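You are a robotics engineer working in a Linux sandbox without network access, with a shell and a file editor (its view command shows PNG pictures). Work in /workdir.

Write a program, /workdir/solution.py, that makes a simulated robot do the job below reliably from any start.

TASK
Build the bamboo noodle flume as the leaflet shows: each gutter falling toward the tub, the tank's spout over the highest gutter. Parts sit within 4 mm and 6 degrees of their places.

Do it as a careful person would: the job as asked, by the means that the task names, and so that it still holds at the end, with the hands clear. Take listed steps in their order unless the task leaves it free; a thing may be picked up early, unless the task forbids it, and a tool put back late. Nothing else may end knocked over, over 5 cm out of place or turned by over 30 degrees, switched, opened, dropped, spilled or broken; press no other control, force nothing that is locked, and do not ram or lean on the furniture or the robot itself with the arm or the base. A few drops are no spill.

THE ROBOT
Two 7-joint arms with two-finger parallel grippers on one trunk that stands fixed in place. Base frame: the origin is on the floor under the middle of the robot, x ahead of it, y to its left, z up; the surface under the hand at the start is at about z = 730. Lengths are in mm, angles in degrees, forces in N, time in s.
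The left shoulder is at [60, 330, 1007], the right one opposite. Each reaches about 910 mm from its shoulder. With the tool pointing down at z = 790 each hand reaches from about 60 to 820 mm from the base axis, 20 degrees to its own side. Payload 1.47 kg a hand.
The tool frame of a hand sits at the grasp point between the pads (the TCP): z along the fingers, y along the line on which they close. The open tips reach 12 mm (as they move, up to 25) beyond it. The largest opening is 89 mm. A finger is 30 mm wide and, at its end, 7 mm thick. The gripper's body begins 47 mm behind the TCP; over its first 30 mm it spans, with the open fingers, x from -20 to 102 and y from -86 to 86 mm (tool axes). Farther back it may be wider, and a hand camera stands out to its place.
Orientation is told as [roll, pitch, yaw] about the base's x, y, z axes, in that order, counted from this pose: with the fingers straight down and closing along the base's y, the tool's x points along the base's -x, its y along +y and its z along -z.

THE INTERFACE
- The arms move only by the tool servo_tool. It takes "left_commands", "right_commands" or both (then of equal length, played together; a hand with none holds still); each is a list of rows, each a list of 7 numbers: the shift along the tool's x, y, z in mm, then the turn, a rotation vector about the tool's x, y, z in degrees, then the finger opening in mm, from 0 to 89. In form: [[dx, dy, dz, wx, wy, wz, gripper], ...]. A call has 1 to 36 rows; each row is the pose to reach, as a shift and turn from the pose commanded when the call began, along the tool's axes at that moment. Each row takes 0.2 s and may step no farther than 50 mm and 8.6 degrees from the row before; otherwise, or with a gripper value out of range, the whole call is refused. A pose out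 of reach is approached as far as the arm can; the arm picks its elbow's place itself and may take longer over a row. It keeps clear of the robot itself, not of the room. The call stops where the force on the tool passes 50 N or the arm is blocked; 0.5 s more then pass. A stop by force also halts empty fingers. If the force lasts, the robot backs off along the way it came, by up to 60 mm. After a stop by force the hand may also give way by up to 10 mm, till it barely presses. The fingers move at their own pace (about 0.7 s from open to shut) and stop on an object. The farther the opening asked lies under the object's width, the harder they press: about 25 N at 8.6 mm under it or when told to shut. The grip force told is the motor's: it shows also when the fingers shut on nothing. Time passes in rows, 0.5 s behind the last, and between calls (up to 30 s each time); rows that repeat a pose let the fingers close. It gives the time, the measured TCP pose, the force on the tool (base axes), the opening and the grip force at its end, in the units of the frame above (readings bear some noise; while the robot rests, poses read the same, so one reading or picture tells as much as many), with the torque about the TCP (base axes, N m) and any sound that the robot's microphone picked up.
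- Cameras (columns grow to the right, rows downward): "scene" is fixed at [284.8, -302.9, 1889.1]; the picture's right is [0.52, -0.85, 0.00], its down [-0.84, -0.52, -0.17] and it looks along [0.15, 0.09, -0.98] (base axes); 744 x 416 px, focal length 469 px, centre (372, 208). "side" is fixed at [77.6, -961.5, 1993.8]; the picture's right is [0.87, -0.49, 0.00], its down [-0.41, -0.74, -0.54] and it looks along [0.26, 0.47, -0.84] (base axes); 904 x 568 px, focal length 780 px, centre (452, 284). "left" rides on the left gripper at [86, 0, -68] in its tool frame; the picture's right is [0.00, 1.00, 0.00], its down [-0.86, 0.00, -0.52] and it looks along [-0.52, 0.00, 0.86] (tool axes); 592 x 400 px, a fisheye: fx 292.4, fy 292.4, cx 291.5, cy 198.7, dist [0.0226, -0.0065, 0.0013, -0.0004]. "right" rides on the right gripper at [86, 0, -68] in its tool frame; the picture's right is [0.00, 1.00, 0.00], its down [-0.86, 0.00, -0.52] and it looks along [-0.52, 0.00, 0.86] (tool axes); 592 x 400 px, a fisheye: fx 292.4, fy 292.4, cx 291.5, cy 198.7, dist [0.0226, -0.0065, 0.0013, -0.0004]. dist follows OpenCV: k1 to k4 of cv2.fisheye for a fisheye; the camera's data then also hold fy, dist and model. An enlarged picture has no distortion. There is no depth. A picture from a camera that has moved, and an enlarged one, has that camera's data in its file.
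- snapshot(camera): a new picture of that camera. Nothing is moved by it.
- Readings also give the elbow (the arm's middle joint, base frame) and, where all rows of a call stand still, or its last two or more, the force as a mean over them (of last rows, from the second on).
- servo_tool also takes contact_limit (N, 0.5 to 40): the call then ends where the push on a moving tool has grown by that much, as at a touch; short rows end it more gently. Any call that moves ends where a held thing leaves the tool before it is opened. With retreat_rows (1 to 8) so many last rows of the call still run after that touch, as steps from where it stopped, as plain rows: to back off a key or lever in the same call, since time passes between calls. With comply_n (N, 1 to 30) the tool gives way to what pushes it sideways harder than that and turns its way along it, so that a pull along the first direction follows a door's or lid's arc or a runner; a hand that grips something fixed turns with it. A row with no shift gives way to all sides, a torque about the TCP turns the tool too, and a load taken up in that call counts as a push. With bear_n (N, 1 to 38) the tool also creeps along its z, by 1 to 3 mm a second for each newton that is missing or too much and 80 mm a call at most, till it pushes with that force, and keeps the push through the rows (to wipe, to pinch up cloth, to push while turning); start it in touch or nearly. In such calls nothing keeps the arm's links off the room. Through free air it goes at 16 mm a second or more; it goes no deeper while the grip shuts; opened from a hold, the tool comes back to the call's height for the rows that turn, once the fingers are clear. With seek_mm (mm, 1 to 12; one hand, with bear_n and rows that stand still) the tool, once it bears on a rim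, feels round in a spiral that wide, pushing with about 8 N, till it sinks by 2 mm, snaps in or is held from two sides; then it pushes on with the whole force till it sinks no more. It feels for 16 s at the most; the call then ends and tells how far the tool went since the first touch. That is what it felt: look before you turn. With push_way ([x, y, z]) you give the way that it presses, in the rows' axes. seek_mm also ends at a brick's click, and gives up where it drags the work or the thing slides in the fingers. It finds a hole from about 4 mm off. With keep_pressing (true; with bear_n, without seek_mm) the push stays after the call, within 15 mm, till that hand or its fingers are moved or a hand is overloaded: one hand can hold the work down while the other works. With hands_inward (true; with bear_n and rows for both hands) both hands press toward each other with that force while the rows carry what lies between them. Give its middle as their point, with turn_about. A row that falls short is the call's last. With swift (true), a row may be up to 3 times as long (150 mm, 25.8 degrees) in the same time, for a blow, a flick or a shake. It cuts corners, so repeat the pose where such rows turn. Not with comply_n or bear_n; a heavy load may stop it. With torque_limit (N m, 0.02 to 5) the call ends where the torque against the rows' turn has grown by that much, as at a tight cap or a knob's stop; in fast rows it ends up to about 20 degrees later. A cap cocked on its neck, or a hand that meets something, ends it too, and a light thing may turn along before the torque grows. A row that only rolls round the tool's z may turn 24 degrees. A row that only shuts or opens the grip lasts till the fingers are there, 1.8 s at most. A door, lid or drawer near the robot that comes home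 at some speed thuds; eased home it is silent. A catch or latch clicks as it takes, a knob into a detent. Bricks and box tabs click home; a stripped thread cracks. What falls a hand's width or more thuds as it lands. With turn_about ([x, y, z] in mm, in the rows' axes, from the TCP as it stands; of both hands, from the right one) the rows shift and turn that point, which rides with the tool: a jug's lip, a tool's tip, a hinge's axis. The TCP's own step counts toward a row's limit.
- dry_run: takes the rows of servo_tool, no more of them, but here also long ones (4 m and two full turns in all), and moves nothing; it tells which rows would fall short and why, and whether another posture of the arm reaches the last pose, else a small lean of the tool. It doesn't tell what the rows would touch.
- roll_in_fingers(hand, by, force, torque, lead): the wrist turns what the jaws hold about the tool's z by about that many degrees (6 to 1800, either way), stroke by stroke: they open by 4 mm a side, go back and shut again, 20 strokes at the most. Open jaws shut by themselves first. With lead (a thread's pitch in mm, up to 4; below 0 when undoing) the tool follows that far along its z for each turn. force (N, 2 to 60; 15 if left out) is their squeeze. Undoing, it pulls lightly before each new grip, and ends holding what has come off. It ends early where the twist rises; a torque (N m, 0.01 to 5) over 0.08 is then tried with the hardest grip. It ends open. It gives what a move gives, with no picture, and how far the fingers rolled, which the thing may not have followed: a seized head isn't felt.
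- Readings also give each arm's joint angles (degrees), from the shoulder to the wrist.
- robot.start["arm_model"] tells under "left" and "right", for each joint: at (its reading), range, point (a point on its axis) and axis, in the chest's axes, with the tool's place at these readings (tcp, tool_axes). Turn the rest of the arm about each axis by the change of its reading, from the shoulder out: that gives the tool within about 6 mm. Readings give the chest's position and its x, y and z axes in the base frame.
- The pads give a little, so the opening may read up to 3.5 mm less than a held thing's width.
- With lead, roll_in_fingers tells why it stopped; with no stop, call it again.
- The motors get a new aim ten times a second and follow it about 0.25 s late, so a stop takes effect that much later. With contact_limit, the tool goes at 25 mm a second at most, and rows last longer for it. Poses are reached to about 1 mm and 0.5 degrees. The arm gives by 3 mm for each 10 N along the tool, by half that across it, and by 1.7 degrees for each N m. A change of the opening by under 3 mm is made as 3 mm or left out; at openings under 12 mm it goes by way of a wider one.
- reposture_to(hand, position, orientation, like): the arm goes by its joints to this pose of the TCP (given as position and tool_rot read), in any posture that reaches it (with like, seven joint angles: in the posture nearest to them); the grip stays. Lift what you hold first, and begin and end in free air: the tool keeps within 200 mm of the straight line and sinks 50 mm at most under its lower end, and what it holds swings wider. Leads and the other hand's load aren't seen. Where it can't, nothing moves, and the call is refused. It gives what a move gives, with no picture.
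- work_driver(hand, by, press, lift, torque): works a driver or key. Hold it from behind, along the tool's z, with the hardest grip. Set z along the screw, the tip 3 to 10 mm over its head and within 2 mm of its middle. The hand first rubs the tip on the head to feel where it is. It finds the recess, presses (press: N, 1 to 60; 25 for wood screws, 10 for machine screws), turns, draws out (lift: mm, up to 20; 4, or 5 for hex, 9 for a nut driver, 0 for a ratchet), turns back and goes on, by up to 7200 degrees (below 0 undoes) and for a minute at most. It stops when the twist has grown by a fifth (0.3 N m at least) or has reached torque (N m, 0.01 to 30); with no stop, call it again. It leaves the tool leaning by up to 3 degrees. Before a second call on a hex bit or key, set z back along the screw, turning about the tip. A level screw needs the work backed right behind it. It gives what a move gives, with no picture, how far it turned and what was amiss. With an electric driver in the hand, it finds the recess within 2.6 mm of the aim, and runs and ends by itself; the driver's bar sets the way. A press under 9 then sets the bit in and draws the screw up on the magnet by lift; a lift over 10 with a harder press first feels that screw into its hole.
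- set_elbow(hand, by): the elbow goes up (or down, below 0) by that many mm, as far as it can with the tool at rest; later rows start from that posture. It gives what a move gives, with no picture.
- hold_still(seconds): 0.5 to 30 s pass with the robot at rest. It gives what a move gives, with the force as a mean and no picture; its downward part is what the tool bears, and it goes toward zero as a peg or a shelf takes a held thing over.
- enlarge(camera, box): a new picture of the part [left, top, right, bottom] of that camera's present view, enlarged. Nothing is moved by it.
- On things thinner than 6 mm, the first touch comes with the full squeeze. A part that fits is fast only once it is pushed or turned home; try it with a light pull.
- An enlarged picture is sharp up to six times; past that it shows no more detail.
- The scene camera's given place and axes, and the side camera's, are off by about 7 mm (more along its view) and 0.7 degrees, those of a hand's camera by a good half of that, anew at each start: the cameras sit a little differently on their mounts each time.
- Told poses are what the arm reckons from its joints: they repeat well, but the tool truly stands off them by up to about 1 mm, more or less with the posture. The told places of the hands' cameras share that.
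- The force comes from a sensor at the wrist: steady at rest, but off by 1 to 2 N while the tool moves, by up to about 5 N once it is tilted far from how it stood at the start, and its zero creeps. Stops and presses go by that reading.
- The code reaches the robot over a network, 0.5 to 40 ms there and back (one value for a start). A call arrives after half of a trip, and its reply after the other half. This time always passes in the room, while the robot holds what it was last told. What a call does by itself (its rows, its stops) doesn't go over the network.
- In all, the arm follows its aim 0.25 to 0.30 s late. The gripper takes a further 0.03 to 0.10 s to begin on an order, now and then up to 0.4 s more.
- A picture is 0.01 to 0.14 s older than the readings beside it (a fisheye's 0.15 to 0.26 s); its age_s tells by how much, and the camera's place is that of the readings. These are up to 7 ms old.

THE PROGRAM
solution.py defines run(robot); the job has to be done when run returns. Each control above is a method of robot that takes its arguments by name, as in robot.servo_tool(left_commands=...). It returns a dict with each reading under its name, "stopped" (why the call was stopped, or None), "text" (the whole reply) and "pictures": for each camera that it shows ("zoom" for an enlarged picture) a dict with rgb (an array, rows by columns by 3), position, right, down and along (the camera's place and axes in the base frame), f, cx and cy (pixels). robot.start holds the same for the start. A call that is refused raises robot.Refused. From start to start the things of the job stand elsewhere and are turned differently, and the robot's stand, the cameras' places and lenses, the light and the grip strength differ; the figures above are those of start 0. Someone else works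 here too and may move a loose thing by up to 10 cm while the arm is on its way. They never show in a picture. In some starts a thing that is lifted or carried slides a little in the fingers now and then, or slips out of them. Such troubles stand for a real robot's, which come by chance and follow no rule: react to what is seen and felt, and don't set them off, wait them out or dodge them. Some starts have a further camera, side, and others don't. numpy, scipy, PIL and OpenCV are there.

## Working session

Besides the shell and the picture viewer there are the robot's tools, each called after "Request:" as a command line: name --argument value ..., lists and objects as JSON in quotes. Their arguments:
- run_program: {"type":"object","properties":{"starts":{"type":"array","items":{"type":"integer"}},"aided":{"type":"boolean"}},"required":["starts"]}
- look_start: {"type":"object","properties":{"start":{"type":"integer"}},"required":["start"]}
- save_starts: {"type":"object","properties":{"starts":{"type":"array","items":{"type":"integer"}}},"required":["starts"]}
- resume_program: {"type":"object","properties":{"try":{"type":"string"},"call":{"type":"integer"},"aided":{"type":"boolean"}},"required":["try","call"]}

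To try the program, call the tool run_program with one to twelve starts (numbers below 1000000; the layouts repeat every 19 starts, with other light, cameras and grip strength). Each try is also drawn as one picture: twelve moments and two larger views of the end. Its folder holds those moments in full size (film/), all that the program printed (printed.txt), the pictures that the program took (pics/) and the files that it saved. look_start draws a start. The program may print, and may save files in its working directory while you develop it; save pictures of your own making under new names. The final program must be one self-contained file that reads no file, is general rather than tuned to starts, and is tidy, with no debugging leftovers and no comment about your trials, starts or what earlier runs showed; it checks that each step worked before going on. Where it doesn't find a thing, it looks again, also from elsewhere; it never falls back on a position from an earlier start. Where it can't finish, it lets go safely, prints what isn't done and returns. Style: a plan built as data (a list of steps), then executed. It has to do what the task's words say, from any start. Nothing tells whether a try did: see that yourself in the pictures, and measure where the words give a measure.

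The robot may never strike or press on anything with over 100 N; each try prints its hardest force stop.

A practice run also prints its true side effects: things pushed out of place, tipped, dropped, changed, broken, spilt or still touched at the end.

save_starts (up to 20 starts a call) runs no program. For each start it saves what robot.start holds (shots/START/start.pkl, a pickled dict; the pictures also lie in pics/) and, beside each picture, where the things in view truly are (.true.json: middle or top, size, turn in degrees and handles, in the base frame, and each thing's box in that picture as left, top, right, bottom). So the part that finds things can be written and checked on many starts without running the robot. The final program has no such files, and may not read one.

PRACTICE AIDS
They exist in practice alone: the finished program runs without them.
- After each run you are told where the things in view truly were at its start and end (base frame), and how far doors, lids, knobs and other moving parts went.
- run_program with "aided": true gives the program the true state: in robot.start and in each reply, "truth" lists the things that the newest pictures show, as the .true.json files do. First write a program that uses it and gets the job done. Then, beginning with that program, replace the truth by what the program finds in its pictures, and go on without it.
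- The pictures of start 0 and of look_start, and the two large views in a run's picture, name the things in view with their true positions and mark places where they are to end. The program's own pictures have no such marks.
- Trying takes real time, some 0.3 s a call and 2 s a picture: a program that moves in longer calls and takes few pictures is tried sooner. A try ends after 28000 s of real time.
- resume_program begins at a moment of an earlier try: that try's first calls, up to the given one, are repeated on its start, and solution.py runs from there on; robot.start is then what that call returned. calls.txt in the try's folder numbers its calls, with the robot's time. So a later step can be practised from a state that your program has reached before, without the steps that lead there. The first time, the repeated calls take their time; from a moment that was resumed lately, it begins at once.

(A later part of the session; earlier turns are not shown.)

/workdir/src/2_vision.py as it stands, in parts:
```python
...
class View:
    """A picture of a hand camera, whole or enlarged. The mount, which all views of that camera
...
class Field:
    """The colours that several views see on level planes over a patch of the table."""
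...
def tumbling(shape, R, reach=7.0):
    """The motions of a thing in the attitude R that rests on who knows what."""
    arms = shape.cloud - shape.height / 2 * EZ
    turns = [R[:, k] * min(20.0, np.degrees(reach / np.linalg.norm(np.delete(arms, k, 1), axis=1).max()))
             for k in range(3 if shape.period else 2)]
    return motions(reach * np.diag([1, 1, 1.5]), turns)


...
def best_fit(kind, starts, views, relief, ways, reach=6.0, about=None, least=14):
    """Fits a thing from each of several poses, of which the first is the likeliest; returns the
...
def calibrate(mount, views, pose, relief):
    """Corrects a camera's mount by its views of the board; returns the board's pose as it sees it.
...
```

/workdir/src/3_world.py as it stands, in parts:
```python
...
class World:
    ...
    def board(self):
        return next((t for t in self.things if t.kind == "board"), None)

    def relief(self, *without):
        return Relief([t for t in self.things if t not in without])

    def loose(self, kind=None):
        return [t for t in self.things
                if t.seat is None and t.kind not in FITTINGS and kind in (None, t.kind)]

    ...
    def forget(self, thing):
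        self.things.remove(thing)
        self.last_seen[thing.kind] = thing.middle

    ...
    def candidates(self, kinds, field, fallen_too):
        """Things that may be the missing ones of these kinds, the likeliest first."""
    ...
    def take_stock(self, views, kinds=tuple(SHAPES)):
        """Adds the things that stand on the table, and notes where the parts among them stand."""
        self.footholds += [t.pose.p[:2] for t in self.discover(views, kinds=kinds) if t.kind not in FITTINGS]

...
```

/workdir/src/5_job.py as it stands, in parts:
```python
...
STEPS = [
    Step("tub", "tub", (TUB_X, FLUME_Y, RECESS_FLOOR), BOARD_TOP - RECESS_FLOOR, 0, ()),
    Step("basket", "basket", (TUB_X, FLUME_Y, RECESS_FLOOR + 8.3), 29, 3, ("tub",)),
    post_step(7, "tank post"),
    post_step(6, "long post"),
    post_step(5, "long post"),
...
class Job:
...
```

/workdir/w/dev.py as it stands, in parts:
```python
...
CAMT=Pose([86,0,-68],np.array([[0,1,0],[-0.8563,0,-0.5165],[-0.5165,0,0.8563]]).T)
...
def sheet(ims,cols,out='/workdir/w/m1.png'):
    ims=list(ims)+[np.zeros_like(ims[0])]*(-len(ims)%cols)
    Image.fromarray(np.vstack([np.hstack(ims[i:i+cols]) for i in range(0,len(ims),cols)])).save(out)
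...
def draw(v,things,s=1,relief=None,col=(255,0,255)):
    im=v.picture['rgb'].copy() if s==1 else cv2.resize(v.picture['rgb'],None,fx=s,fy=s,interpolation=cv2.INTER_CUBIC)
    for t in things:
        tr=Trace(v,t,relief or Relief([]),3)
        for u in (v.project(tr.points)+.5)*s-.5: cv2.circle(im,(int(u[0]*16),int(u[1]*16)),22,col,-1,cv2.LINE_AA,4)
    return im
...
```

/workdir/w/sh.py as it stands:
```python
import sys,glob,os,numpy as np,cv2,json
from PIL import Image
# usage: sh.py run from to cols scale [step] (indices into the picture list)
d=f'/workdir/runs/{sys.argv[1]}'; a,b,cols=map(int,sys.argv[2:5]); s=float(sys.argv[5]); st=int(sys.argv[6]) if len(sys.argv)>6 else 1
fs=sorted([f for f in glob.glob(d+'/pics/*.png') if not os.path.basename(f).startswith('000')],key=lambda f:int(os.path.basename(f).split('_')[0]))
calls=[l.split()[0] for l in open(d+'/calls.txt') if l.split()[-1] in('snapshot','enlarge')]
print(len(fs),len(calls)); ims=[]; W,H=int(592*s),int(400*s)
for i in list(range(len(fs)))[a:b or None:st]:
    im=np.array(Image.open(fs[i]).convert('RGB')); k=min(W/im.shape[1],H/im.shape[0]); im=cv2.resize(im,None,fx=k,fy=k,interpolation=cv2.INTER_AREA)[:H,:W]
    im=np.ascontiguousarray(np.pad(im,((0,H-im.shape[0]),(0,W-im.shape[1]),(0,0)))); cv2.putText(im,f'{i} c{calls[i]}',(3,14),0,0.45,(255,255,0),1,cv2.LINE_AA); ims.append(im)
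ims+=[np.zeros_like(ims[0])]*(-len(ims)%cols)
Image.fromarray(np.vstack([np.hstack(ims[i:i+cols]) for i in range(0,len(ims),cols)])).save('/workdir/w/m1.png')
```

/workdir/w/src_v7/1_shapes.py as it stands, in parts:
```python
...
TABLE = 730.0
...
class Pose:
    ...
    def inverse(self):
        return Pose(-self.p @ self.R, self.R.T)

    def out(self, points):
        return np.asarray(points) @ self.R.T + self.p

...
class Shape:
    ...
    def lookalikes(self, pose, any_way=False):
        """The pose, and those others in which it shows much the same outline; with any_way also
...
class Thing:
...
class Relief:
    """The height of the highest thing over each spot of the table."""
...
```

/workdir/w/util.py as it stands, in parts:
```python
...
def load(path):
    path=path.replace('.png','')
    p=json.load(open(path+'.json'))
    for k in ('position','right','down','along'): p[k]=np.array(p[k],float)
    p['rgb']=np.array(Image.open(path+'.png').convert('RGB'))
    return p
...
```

```bash
cd /workdir && grep -n -E " (7[0-9][0-9]|8[0-9][0-9])\.[0-9] s " runs/027_start102/calls.txt | awk 'NR%12==1' | head -30; ls runs/027_start102/pics | sed -n '500,520p'; python3 - <<'E'
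L=[l.split() for l in open('/workdir/runs/027_start102/calls.txt')]
k=0
for l in L:
    if l[-1] in('snapshot','enlarge'):
        if k%20==0: print(k,l)
        k+=1
E
```

```text
526:526 700.1 s hold_still
538:538 726.5 s servo_tool
550:550 742.7 s servo_tool
562:562 771.0 s hold_still
574:574 782.3 s hold_still
586:586 799.6 s servo_tool
598:598 812.3 s hold_still
610:610 835.3 s servo_tool
622:622 851.9 s set_elbow
634:634 875.6 s enlarge
1696_right.png
1701_zoom.json
1701_zoom.png
1704_zoom.json
1704_zoom.png
1710_zoom.json
1710_zoom.png
1717_zoom.json
1717_zoom.png
1726_right.json
1726_right.png
1727_zoom.json
1727_zoom.png
1730_right.json
1730_right.png
1731_zoom.json
1731_zoom.png
1734_right.json
1734_right.png
1735_zoom.json
1735_zoom.png
0 ['7', '13.6', 's', 'snapshot']
20 ['80', '155.9', 's', 'snapshot']
40 ['157', '253.7', 's', 'enlarge']
60 ['226', '331.5', 's', 'enlarge']
80 ['297', '413.5', 's', 'enlarge']
100 ['371', '504.3', 's', 'enlarge']
120 ['446', '600.4', 's', 'enlarge']
140 ['510', '678.6', 's', 'snapshot']
160 ['575', '782.3', 's', 'snapshot']
180 ['631', '870.9', 's', 'enlarge']
200 ['705', '1000.6', 's', 'enlarge']
220 ['767', '1056.0', 's', 'snapshot']
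240 ['839', '1156.4', 's', 'snapshot']
260 ['911', '1229.3', 's', 'snapshot']
280 ['974', '1300.5', 's', 'enlarge']
300 ['1040', '1366.3', 's', 'enlarge']
320 ['1113', '1455.6', 's', 'enlarge']
340 ['1174', '1533.1', 's', 'enlarge']
360 ['1238', '1605.5', 's', 'snapshot']
380 ['1306', '1680.9', 's', 'snapshot']
400 ['1371', '1744.7', 's', 'enlarge']
420 ['1444', '1843.2', 's', 'enlarge']
440 ['1503', '1884.6', 's', 'enlarge']
460 ['1577', '1985.7', 's', 'enlarge']
480 ['1636', '2025.5', 's', 'enlarge']
500 ['1713', '2132.3', 's', 'enlarge']
520 ['1785', '2205.9', 's', 'enlarge']
540 ['1848', '2287.5', 's', 'snapshot']
560 ['1914', '2344.7', 's', 'enlarge']
580 ['1988', '2446.9', 's', 'enlarge']
600 ['2049', '2490.0', 's', 'enlarge']
620 ['2119', '2588.2', 's', 'enlarge']
640 ['2183', '2640.5', 's', 'enlarge']
660 ['2247', '2727.6', 's', 'enlarge']
680 ['2316', '2795.4', 's', 'snapshot']
700 ['2375', '2879.8', 's', 'enlarge']
720 ['2438', '2964.5', 's', 'enlarge']
740 ['2508', '3041.3', 's', 'enlarge']
760 ['2571', '3120.3', 's', 'snapshot']
780 ['2625', '3174.6', 's', 'snapshot']
```

```bash
cd /workdir && python3 w/sh.py 027_start102 163 199 6 0.5
```

```text
784 784
```

View /workdir/w/m1.png

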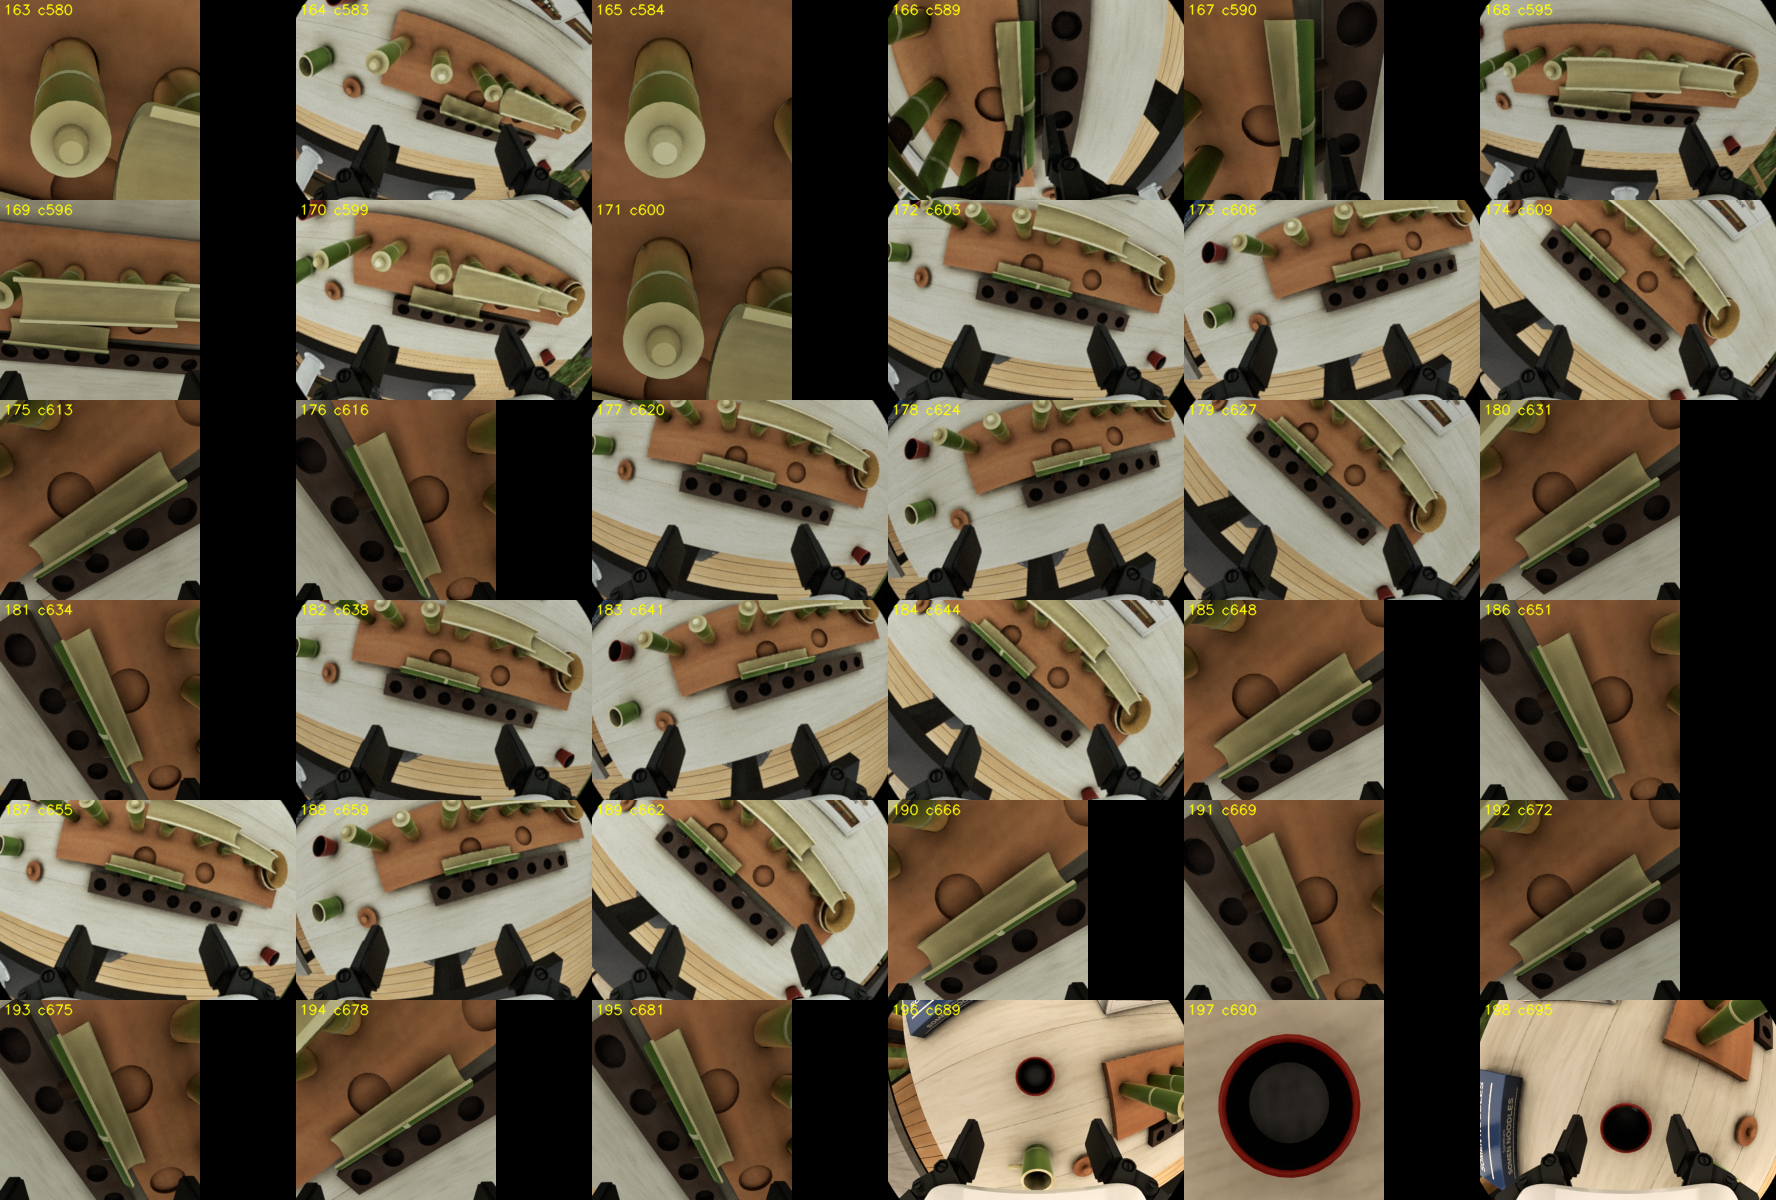

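```bash
cd /workdir && sed -n 60,200p w/dev.py; cat w/t26.py; cat w/util.py; cat w/ed.py; ls w | head -100; cat w/drop.py
```

```text
        return Pose(r[f'{side}_position'],Rotation.from_euler('xyz',r[f'{side}_tool_rot'],degrees=True).as_matrix()@TOLD_ZERO),r[f'{side}_finger_gap']
    def rgb(s,n): return np.array(Image.open(s.files[n]).convert('RGB'))
    def picture(s,n):
        p=dict(next(iter(s.R[n][2]['pictures'].values()))); p['rgb']=s.rgb(n); return p
    def view(s,n):
        side=s.R[n][1]['camera']; tool,gap=s.reading(n,side)
        return View(s.picture(n),tool,gap,s.mounts[side])
def label(im,text):
    im=np.ascontiguousarray(im); cv2.putText(im,str(text),(4,16),0,0.55,(255,255,0),1,cv2.LINE_AA); return im
def draw(v,things,s=1,relief=None,col=(255,0,255)):
    im=v.picture['rgb'].copy() if s==1 else cv2.resize(v.picture['rgb'],None,fx=s,fy=s,interpolation=cv2.INTER_CUBIC)
    for t in things:
        tr=Trace(v,t,relief or Relief([]),3)
        for u in (v.project(tr.points)+.5)*s-.5: cv2.circle(im,(int(u[0]*16),int(u[1]*16)),22,col,-1,cv2.LINE_AA,4)
    return im
def held_at(r,n):
    """Nominal held pose from the HELD note before call n."""
    l=[l for l in r.log if ' HELD ' in l and int(l.split()[0])<=n][-1]; a=re.findall(r'\[([^\]]*)\]',l)
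    return Pose(np.array(a[0].split(),float),turn(np.array(a[1].split(),float)))

class _R: pass
def world_at(r,n):
    """A job whose world holds the surveyed things, with the steps verified before call n in place."""
    rb=_R(); rb.start=r.R[0][2]; job=Job(rb); w=job.world; first=min(int(l.split()[0]) for l in r.log if ' plan ' in l)
    for l in r.log:
        m=re.search(r'^ *(\d+) found <([a-z ]+) \[([^\]]*)\] y([-\d.]+)',l)
        if m and int(m[1])<first-3:
            t=Thing(m[2],Pose(np.array(m[3].split(),float),spin(float(m[4])))); w.things.append(t)
            if t.kind not in FITTINGS: w.footholds.append(t.pose.p[:2])
    m=re.search(r'<board \[([^\]]*)\] y([-\d.]+)',[l for l in r.log if ' mounts ' in l][-1]); w.board.pose=Pose(np.array(m[1].split(),float),spin(float(m[2])))
    for s in STEPS:
        if any(f' verify {s.name} ' in l and int(l.split()[0])<n for l in r.log):
            pl=[l for l in r.log if f' plan {s.name} ' in l][0]; p=np.array(re.search(r'\(([-\d,]+) ',pl)[1].split(','),float)
            t=min(w.loose(s.kind),key=lambda t:np.linalg.norm(t.middle-p)); t.seat=Pose(s.seat); t.pose=w.board.pose*t.seat; job.done[s.name]=t
    for h in job.hands: h.mount[:]=r.mounts[h.side]
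    return job
from dev import *
import dev
class H: pass
def survey(run,verbose=False):
    views,M=runviews('/workdir/runs/'+run); views=views[:18]
    rb=H(); 
    job=Job.__new__(Job); job.world=World(); job.hands=[]
    for m in M:
        h=H(); h.mount=m; job.hands.append(h)
    w=job.world; far,near=views[:10],views[10:18]
    w.take_stock(far,("board","leaflet"))
    job.calibrate(far+near,Relief([]))
    if verbose:
        old=World.examine
        def ex(self,kind,pose,fallen,vs,relief):
            q,t=old(self,kind,pose,fallen,vs,relief)
            if kind in POSTS and q>0.3: print('  ex',kind,pose.p[:2],'->',fmt(t),'%.2f'%q,[len(Trace(v,t,relief,1).points) for v in sorted(vs,key=lambda v:np.linalg.norm((v.camera.p-pose.p)[:2]))[:7]])
            return q,t
        World.examine=ex
    w.take_stock(far+near[3::4])
    return w,far+near
if __name__=='__main__':
    w,views=survey(sys.argv[1],True); print(w.missing())
import json,numpy as np,cv2,sys
sys.path.insert(0,'/workdir/w')
from base import proj,rot
from PIL import Image
def load(path):
    path=path.replace('.png','')
    p=json.load(open(path+'.json'))
    for k in ('position','right','down','along'): p[k]=np.array(p[k],float)
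    p['rgb']=np.array(Image.open(path+'.png').convert('RGB'))
    return p
def warp(pic,O,U,V,ur,vr,res):
    us=np.arange(ur[0],ur[1],res);vs=np.arange(vr[0],vr[1],res)
    P=np.asarray(O,float)+us[None,:,None]*np.asarray(U,float)+vs[:,None,None]*np.asarray(V,float)
    m=proj(pic,P).astype(np.float32)-0.5
    return cv2.remap(pic['rgb'],m[...,0],m[...,1],cv2.INTER_CUBIC)
def grid(im,ur,vr,res,step=10):
    im=im.copy()
    for u in range(int(np.ceil(ur[0]/step))*step,int(ur[1]),step):
        x=int((u-ur[0])/res); c=(255,0,0) if u%50==0 else (0,90,255)
        im[::3,x]=c; cv2.putText(im,str(u),(x+1,10+(u//step%2)*10),0,0.33,(255,0,255))
    for v in range(int(np.ceil(vr[0]/step))*step,int(vr[1]),step):
        y=int((v-vr[0])/res); c=(255,0,0) if v%50==0 else (0,90,255)
        im[y,::3]=c; cv2.putText(im,str(v),(0,y),0,0.33,(255,0,255))
    return im
def edit(path, pairs):
    s=open('/workdir/src/'+path).read()
    for a,b in pairs:
        assert s.count(a)==1,(path,a,s.count(a))
        s=s.replace(a,b)
    open('/workdir/src/'+path,'w').write(s)
def between(path,a,b,new):
    s=open('/workdir/src/'+path).read(); i=s.index(a); j=s.index(b,i+1) if b else len(s)
    open('/workdir/src/'+path,'w').write(s[:i]+new+s[j:])
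a.txt
b.txt
b2.py
b_gut.py
b_post.py
b_rest.py
base.py
build.py
bundle.py
cal0.py
cal1.py
col.py
dev.py
devtail.py
drop.py
e1.py
e2.py
e3.py
e4.py
ed.py
endv.py
exp1.py
final_v1.py
lg.sh
m1.png
m2.png
m3.png
meas.py
meas2.py
mk.py
mo.py
mont.py
names.py
o1.txt
o2.txt
odd.py
odd2.sh
prof.py
sh.py
skew.py
src_v1
src_v2
src_v3
src_v4
src_v5
src_v6_push
src_v7
t1.py
t10.py
t11.py
t12.py
t13.py
t14.py
t15.py
t16.py
t17.py
t18.py
t19.py
t2.py
t20.py
t21.py
t22.py
t23.py
t24.py
t25.py
t26.py
t27.py
t3.py
t4.py
t5.py
t6.py
t7.py
t8.py
t9.py
util.py
v.py


_rng = np.random.default_rng(_tm.time_ns() % 2**32)
_dropped = Counter()
_travel = Hand.travel
def _dropping(self, goal, relief, floor=None, careful=False):
    kind = self.load.kind if self.load else None
    if kind and _dropped[kind] < STOCK[kind] and self.load.tilt < 5 and not getattr(self, "just", 0) and _rng.random() < DROP.get(kind, DROP[None]):
        _dropped[kind] += 1; self.just = 1
        track = self.route(goal, relief, TABLE + 70) + [goal]
        poses = [p for a, b in zip((self.tool, *track), track) for p in self.between(a, b, 30, 7.5)]
        k = int(_rng.integers(2, len(poses) + 1)); poses += [poses[-1]] * 3
        if k > 12: self.send(poses[:k - 12]); poses = poses[k - 12:]; k = 12
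        rows, undo = [], self.tool.inverse()
        for i, pose in enumerate(poses[:k + 2]):
            m = undo * pose
            rows.append([*map(float, m.p), *map(float, Rotation.from_matrix(m.R).as_rotvec(degrees=True)), self.opening if i < k - 1 else self.grip.width + 8])
        self.read(self.robot.servo_tool(**{f"{self.side}_commands": rows})); self.opening = self.grip.width + 8
        note("DROP", kind, self.load)
        raise Slipped(f"the {kind} was dropped on purpose")
    if kind: self.just = 0
    return _travel(self, goal, relief, floor, careful)
Hand.travel = _dropping
```

```bash
cd /workdir && python3 w/sh.py 027_start102 139 163 6 0.5
```

```text
784 784
```

View /workdir/w/m1.png

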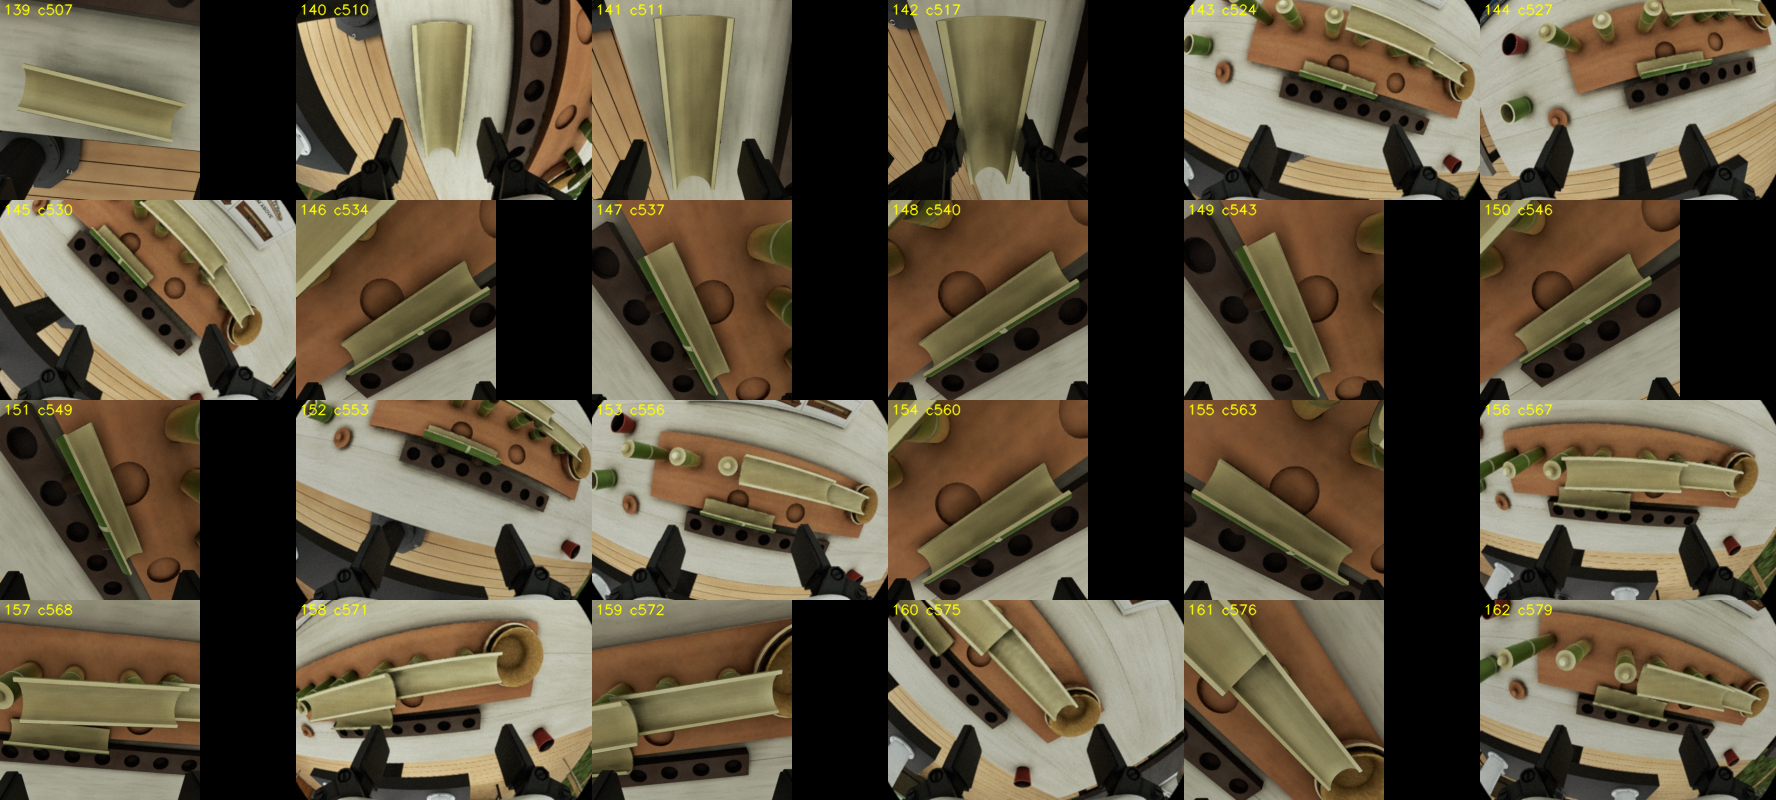

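```bash
cd /workdir && cat > w/fin.py <<'E'
"""Offline access to a try of the final build (no logs): views from the pictures' own data."""
from dev import *
import t26,os
class Fin:
    def __init__(s,name,mounts=None):
        s.dir=f'/workdir/runs/{name}'
        s.fs=sorted([f for f in glob.glob(s.dir+'/pics/*.png') if not os.path.basename(f).startswith('000')],key=lambda f:int(os.path.basename(f).split('_')[0]))
        s.M={'left':np.zeros(6),'right':np.zeros(6)}
    def side(s,i):
        p=load(s.fs[i])
        if 'zoom' not in s.fs[i]: return 'left' if 'left' in s.fs[i] else 'right'
        while 'zoom' in s.fs[i]: i-=1
        return s.side(i)
    def view(s,i,gap=89,side=None):
        p=load(s.fs[i]); cam=Pose(p['position'],np.transpose([p[k] for k in ('right','down','along')]))
        tool=s.tool(i)
        return View(p,tool,gap,s.M[side or s.side(i)])
    def tool(s,i):
        p=load(s.fs[i]); cam=Pose(p['position'],np.transpose([p[k] for k in ('right','down','along')]))
        if 'zoom' not in s.fs[i]: return cam*CAMT.inverse()
        return s.zoomtool(i,cam)
    def zoomtool(s,i,cam):
        return cam*CAMT.inverse()
    def survey(s):
        class H: pass
        views=[s.view(i) for i in range(18)]
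        job=Job.__new__(Job); job.world=World(); job.hands=[]
        for k in('left','right'):
            h=H(); h.mount=s.M[k]; job.hands.append(h)
        w=job.world; far,near=views[:10],views[10:18]
        w.take_stock(far,("board","leaflet")); job.calibrate(far+near,Relief([])); w.take_stock(far+near[3::4]); job.calibrate(far+near,w.relief(w.board))
        return w
E
cat runs/027_start102/pics/$(ls runs/027_start102/pics | grep zoom.json | head -1); echo; cat runs/027_start102/pics/$(ls runs/027_start102/pics | grep right.json | sed -n 3p); python3 - <<'E'
import sys; sys.path.insert(0,'/workdir/w')
from fin import *
f=Fin('027_start102')
for i in (140,141,145,146,166,167):
    p=load(f.fs[i]); print(i,os.path.basename(f.fs[i]),p['position'],p['right'],p['along'],p['f'],p['cx'],p['cy'],p['rgb'].shape)
E
```

```text
{"position": [741.0, -703.2, 977.4], "right": [-0.4802, -0.8772, 0.0024], "down": [-0.8607, 0.4717, 0.1915], "along": [-0.1692, 0.0899, -0.9815], "f": 867.8, "cx": 301.1, "cy": 447.8, "age_s": 0.212}
{"position": [671.2, -699.2, 1152.9], "right": [-0.0021, -1.0, 0.0023], "down": [-0.9997, 0.0021, 0.0225], "along": [-0.0225, -0.0023, -0.9997], "f": 292.4, "cx": 291.5, "cy": 198.7, "fy": 292.4, "dist": [0.0226, -0.0065, 0.0013, -0.0004], "model": "fisheye", "age_s": 0.196}140 557_right.png [ 412.1 -203.8  884.2] [ 0.99 -0.13  0.01] [-0.06 -0.52 -0.85] 292.4 291.5 198.7 (400, 592, 3)
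141 558_zoom.png [ 412.1 -203.8  884.2] [ 0.99 -0.13  0.01] [-0.06 -0.52 -0.85] 517.2 301.1 344.6 (592, 592, 3)
145 578_right.png [ 572.7 -273.9 1069.9] [ 0.71 -0.71  0.  ] [-0.13 -0.14 -0.98] 292.4 291.5 198.7 (400, 592, 3)
146 582_zoom.png [ 630.8 -257.2  945.2] [-0.6 -0.8  0. ] [-0.42  0.31 -0.85] 521.7 302.3 441.6 (592, 592, 3)
166 639_right.png [ 549.3 -302.8  892.2] [-1.    0.05  0.05] [-0.01  0.53 -0.85] 292.4 291.5 198.7 (400, 592, 3)
167 640_zoom.png [ 549.3 -302.8  892.2] [-1.    0.05  0.05] [-0.01  0.53 -0.85] 501.4 383.7 354.1 (592, 592, 3)
```

```bash
cd /workdir && cat > w/t30.py <<'E'
from fin import *
import pickle
f=Fin('027_start102'); w=f.survey()
print(f.M); 
for t in w.things: print(fmt(t))
pickle.dump((f.M,[(t.kind,t.pose.p,t.pose.R) for t in w.things],w.footholds),open('/tmp/w102.pkl','wb'))
E
time python3 w/t30.py
```

```text
   0 found <board [637.4 -296.2 730.0] y-89.9 t0>
   0 found <leaflet [834.0 -240.0 730.0] y6.0 t0>
   0 mounts [0.7 4.9 -1.5 -0.4 -0.5 0.4] [-0.9 2.8 4.0 0.4 0.4 0.3] <board [636.3 -300.8 730.0] y-90.1 t0> [-0.3 -3.0 0.0] -0.12
   0 found <rack [512.1 -291.5 730.0] y88.9 t0>
   0 found <carton [960.9 243.7 730.0] y97.9 t0>
   0 found <tub [730.0 -698.3 730.0] y0.0 t0>
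   0 found <basket [542.3 -788.1 730.0] y0.0 t0>
   0 found <cup [405.4 -681.3 730.0] y0.0 t0>
   0 found <cup [729.4 130.1 730.0] y0.0 t0>
   0 found <lid [513.5 81.4 730.0] y0.0 t0>
   0 found <tank [572.9 172.7 730.0] y84.9 t0>
   0 found <gutter [410.4 -471.7 730.0] y-79.3 t0>
   0 found <gutter [401.5 -290.4 730.0] y-97.6 t0>
   0 found <gutter [433.9 -101.1 730.0] y-90.1 t0>
   0 found <long post [509.7 -402.8 737.0] y0.0 t0>
   0 found <short post [769.8 -459.9 730.0] y0.0 t0>
   0 found <long post [512.6 -235.0 737.0] y0.0 t0>
   0 found <medium post [508.1 -577.9 730.0] y0.0 t0>
   0 found <medium post [571.2 -679.5 730.0] y0.0 t0>
   0 found <short post [508.8 -51.6 730.0] y0.0 t0>
   0 found <tank post [515.0 -124.9 737.0] y0.0 t0>
   0 mounts [0.7 4.9 -1.5 -0.4 -0.5 0.4] [-0.9 2.8 4.0 0.4 0.4 0.3] <board [636.3 -300.8 730.0] y-90.1 t0> [-0.3 -3.0 0.0] -0.12
{'left': array([ 0.67,  4.94, -1.51, -0.36, -0.46,  0.36]), 'right': array([-0.92,  2.79,  4.04,  0.37,  0.44,  0.25])}
<board [636.3 -300.8 730.0] y-90.1 t0>
<leaflet [834.0 -240.0 730.0] y6.0 t0>
<rack [512.1 -291.5 730.0] y88.9 t0>
<carton [960.9 243.7 730.0] y97.9 t0>
<tub [730.0 -698.3 730.0] y0.0 t0>
<basket [542.3 -788.1 730.0] y0.0 t0>
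<cup [405.4 -681.3 730.0] y0.0 t0>
<cup [729.4 130.1 730.0] y0.0 t0>
<lid [513.5 81.4 730.0] y0.0 t0>
<tank [572.9 172.7 730.0] y84.9 t0>
<gutter [410.4 -471.7 730.0] y-79.3 t0>
<gutter [401.5 -290.4 730.0] y-97.6 t0>
<gutter [433.9 -101.1 730.0] y-90.1 t0>
<long post [509.7 -402.8 737.0] y0.0 t0>
<short post [769.8 -459.9 730.0] y0.0 t0>
<long post [512.6 -235.0 737.0] y0.0 t0>
<medium post [508.1 -577.9 730.0] y0.0 t0>
<medium post [571.2 -679.5 730.0] y0.0 t0>
<short post [508.8 -51.6 730.0] y0.0 t0>
<tank post [515.0 -124.9 737.0] y0.0 t0>
real	0m22.207s
user	0m38.946s
sys	0m0.319s
```

```bash
cd /workdir && cat >> w/fin.py <<'E'
import pickle
def world_from(f,cache,done):
    """The surveyed world, with the steps in `done` (name: rough start xy of the part, or None) seated."""
    if not os.path.exists(cache):
        QUIET[0]=True; w=f.survey(); QUIET[0]=False
        pickle.dump((f.M,[(t.kind,t.pose.p,t.pose.R) for t in w.things],w.footholds),open(cache,'wb'))
    M,T,F=pickle.load(open(cache,'rb'))
    for k in M: f.M[k][:]=M[k]
    w=World(); w.things=[Thing(k,Pose(p,R)) for k,p,R in T]; w.footholds=F
    for s in STEPS:
        if s.name in done:
            t=w.loose(s.kind)[0]; t.seat=Pose(s.seat); t.pose=w.board.pose*t.seat
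    return w
def hands(f):
    class Rb: pass
    rb=Rb(); rb.start=pickle.load(open(sorted(glob.glob('/workdir/shots/*/start.pkl'))[0],'rb'))
    job=Job(rb)
    for h in job.hands: h.mount=f.M[h.side]
    return job
E
cat > w/t31.py <<'E'
from fin import *
f=Fin('027_start102'); w=world_from(f,'/tmp/w102.pkl',[s.name for s in STEPS[:11]])
w.forget(w.loose('gutter')[0])
views=[f.view(i) for i in (143,144,145)]
c=np.array([550,-223.])
field=Field(views,c-230,c+230)
cands=w.candidates(('gutter',),field,True)
sc=[f.view(i) for i in (146,147)]
ims=[]
def roll(t): return np.degrees(np.arctan2(t.pose.R[2,1],t.pose.R[2,2]))
for t in cands[:8]:
    print('cand',fmt(t),fmt(t.middle),'roll %.0f'%roll(t))
    shape=t.shape
    for any_way in (t.tilt>15,False):
        starts=[p for p in shape.lookalikes(t.pose,any_way) if p.out(shape.cloud)[:,2].min()>TABLE-12] or [t.pose]
        q,seen=best_fit('gutter',starts,sc,w.relief(),tumbling(shape,t.pose.R),8); t.pose=seen.pose
        print('   ',q,fmt(t),fmt(t.middle),'roll %.0f'%roll(t))
    ims.append(np.hstack([cv2.resize(draw(v,[t]),(400,400)) for v in sc]))
sheet(ims,2)
E
python3 w/t31.py
```

```text
   0   guess 0.91 0.62 False <gutter [563.5 -218.7 730.0] y-92.2 t0> True
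   0   guess 0.82 0.68 True <gutter [584.0 -215.4 739.5] y89.3 t30> True
   0   guess 0.81 0.67 True <gutter [540.0 -218.3 763.7] y-90.1 t138> True
   0   guess 0.81 0.83 True <gutter [558.9 -219.6 712.2] y-92.2 t12> False
   0   guess 0.80 0.56 True <gutter [569.1 -221.4 796.6] y-93.5 t162> True
   0   guess 0.80 0.63 True <gutter [568.8 -219.1 777.1] y-92.9 t175> True
   0   guess 0.79 0.70 True <gutter [582.7 -213.3 732.4] y89.0 t29> True
   0   guess 0.79 0.57 True <gutter [575.3 -212.5 717.9] y-93.4 t20> True
   0   guess 0.78 0.54 True <gutter [589.3 -211.9 789.3] y90.1 t126> True
   0   guess 0.78 0.67 True <gutter [569.4 -207.1 782.0] y87.9 t170> True
   0   guess 0.77 0.56 True <gutter [578.9 -211.8 805.5] y87.4 t86> False
   0   guess 0.77 0.83 True <gutter [559.2 -214.3 712.7] y86.1 t14> False
   0   guess 0.77 0.51 True <gutter [586.3 -218.4 779.7] y89.8 t135> True
   0   guess 0.77 0.55 True <gutter [549.4 -256.0 718.7] y83.2 t25> True
   0   guess 0.77 0.81 True <gutter [554.9 -209.4 713.4] y-92.9 t23> False
   0   guess 0.77 0.90 True <gutter [559.2 -221.6 708.0] y-92.2 t11> False
cand <gutter [563.5 -218.7 730.0] y-92.2 t0> [563.5 -218.7 751.5] roll 0
    0.625568636989522 <gutter [556.8 -219.2 720.1] y-92.5 t5> [558.5 -218.1 741.6] roll -4
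    0.6336365750656457 <gutter [556.8 -219.2 720.1] y-92.5 t5> [558.5 -218.1 741.6] roll -4
cand <gutter [582.7 -213.3 732.4] y89.0 t29> [572.6 -216.5 751.2] roll -28
    0.5510148477778288 <gutter [564.1 -216.8 716.8] y87.3 t12> [561.5 -220.3 737.9] roll -7
    0.6727019874139355 <gutter [557.2 -213.6 720.1] y86.9 t7> [558.7 -215.6 741.5] roll 4
cand <gutter [584.0 -215.4 739.5] y89.3 t30> [573.3 -216.5 758.2] roll -30
    0.6220950433956243 <gutter [571.2 -215.2 731.1] y88.7 t14> [566.0 -216.3 752.0] roll -14
    0.591558483413013 <gutter [569.7 -214.7 728.5] y88.1 t13> [564.9 -216.2 749.5] roll -13
cand <gutter [540.0 -218.3 763.7] y-90.1 t138> [554.4 -217.6 747.7] roll -138
    0.5978036080291664 <gutter [536.2 -218.7 764.5] y-90.4 t142> [549.4 -217.6 747.5] roll -142
    0.6149589630583971 <gutter [536.4 -218.7 764.9] y-90.2 t142> [549.6 -217.8 747.9] roll -142
cand <gutter [569.4 -207.1 782.0] y87.9 t170> [567.7 -210.6 760.8] roll -176
    0.5279214862761827 <gutter [565.6 -214.5 771.8] y88.2 t170> [562.2 -216.0 750.6] roll -171
    0.5399804489572042 <gutter [565.6 -214.7 772.2] y88.1 t170> [562.2 -216.0 751.0] roll -171
cand <gutter [568.8 -219.1 777.1] y-92.9 t175> [567.1 -218.3 755.7] roll 175
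    0.46685536449721304 <gutter [561.9 -220.2 772.4] y-93.1 t174> [560.6 -218.3 751.0] roll 176
    0.5307052863145602 <gutter [565.1 -220.1 772.1] y-93.2 t170> [562.0 -218.4 750.9] roll 171
cand <gutter [575.3 -212.5 717.9] y-93.4 t20> [569.0 -216.4 738.2] roll 16
    0.5355693617085867 <gutter [562.3 -211.2 711.7] y-94.1 t11> [560.6 -215.1 732.8] roll 4
    0.6432793149058221 <gutter [558.1 -216.8 714.8] y-93.2 t4> [558.8 -218.0 736.2] roll -2
cand <gutter [569.1 -221.4 796.6] y-93.5 t162> [563.7 -217.5 776.1] roll 165
    0.5070321184400913 <gutter [562.8 -220.7 792.0] y-93.3 t173> [561.0 -218.6 770.7] roll 175
    0.49096530137446426 <gutter [570.0 -220.8 790.7] y-94.0 t163> [564.1 -218.7 770.1] roll 164
```

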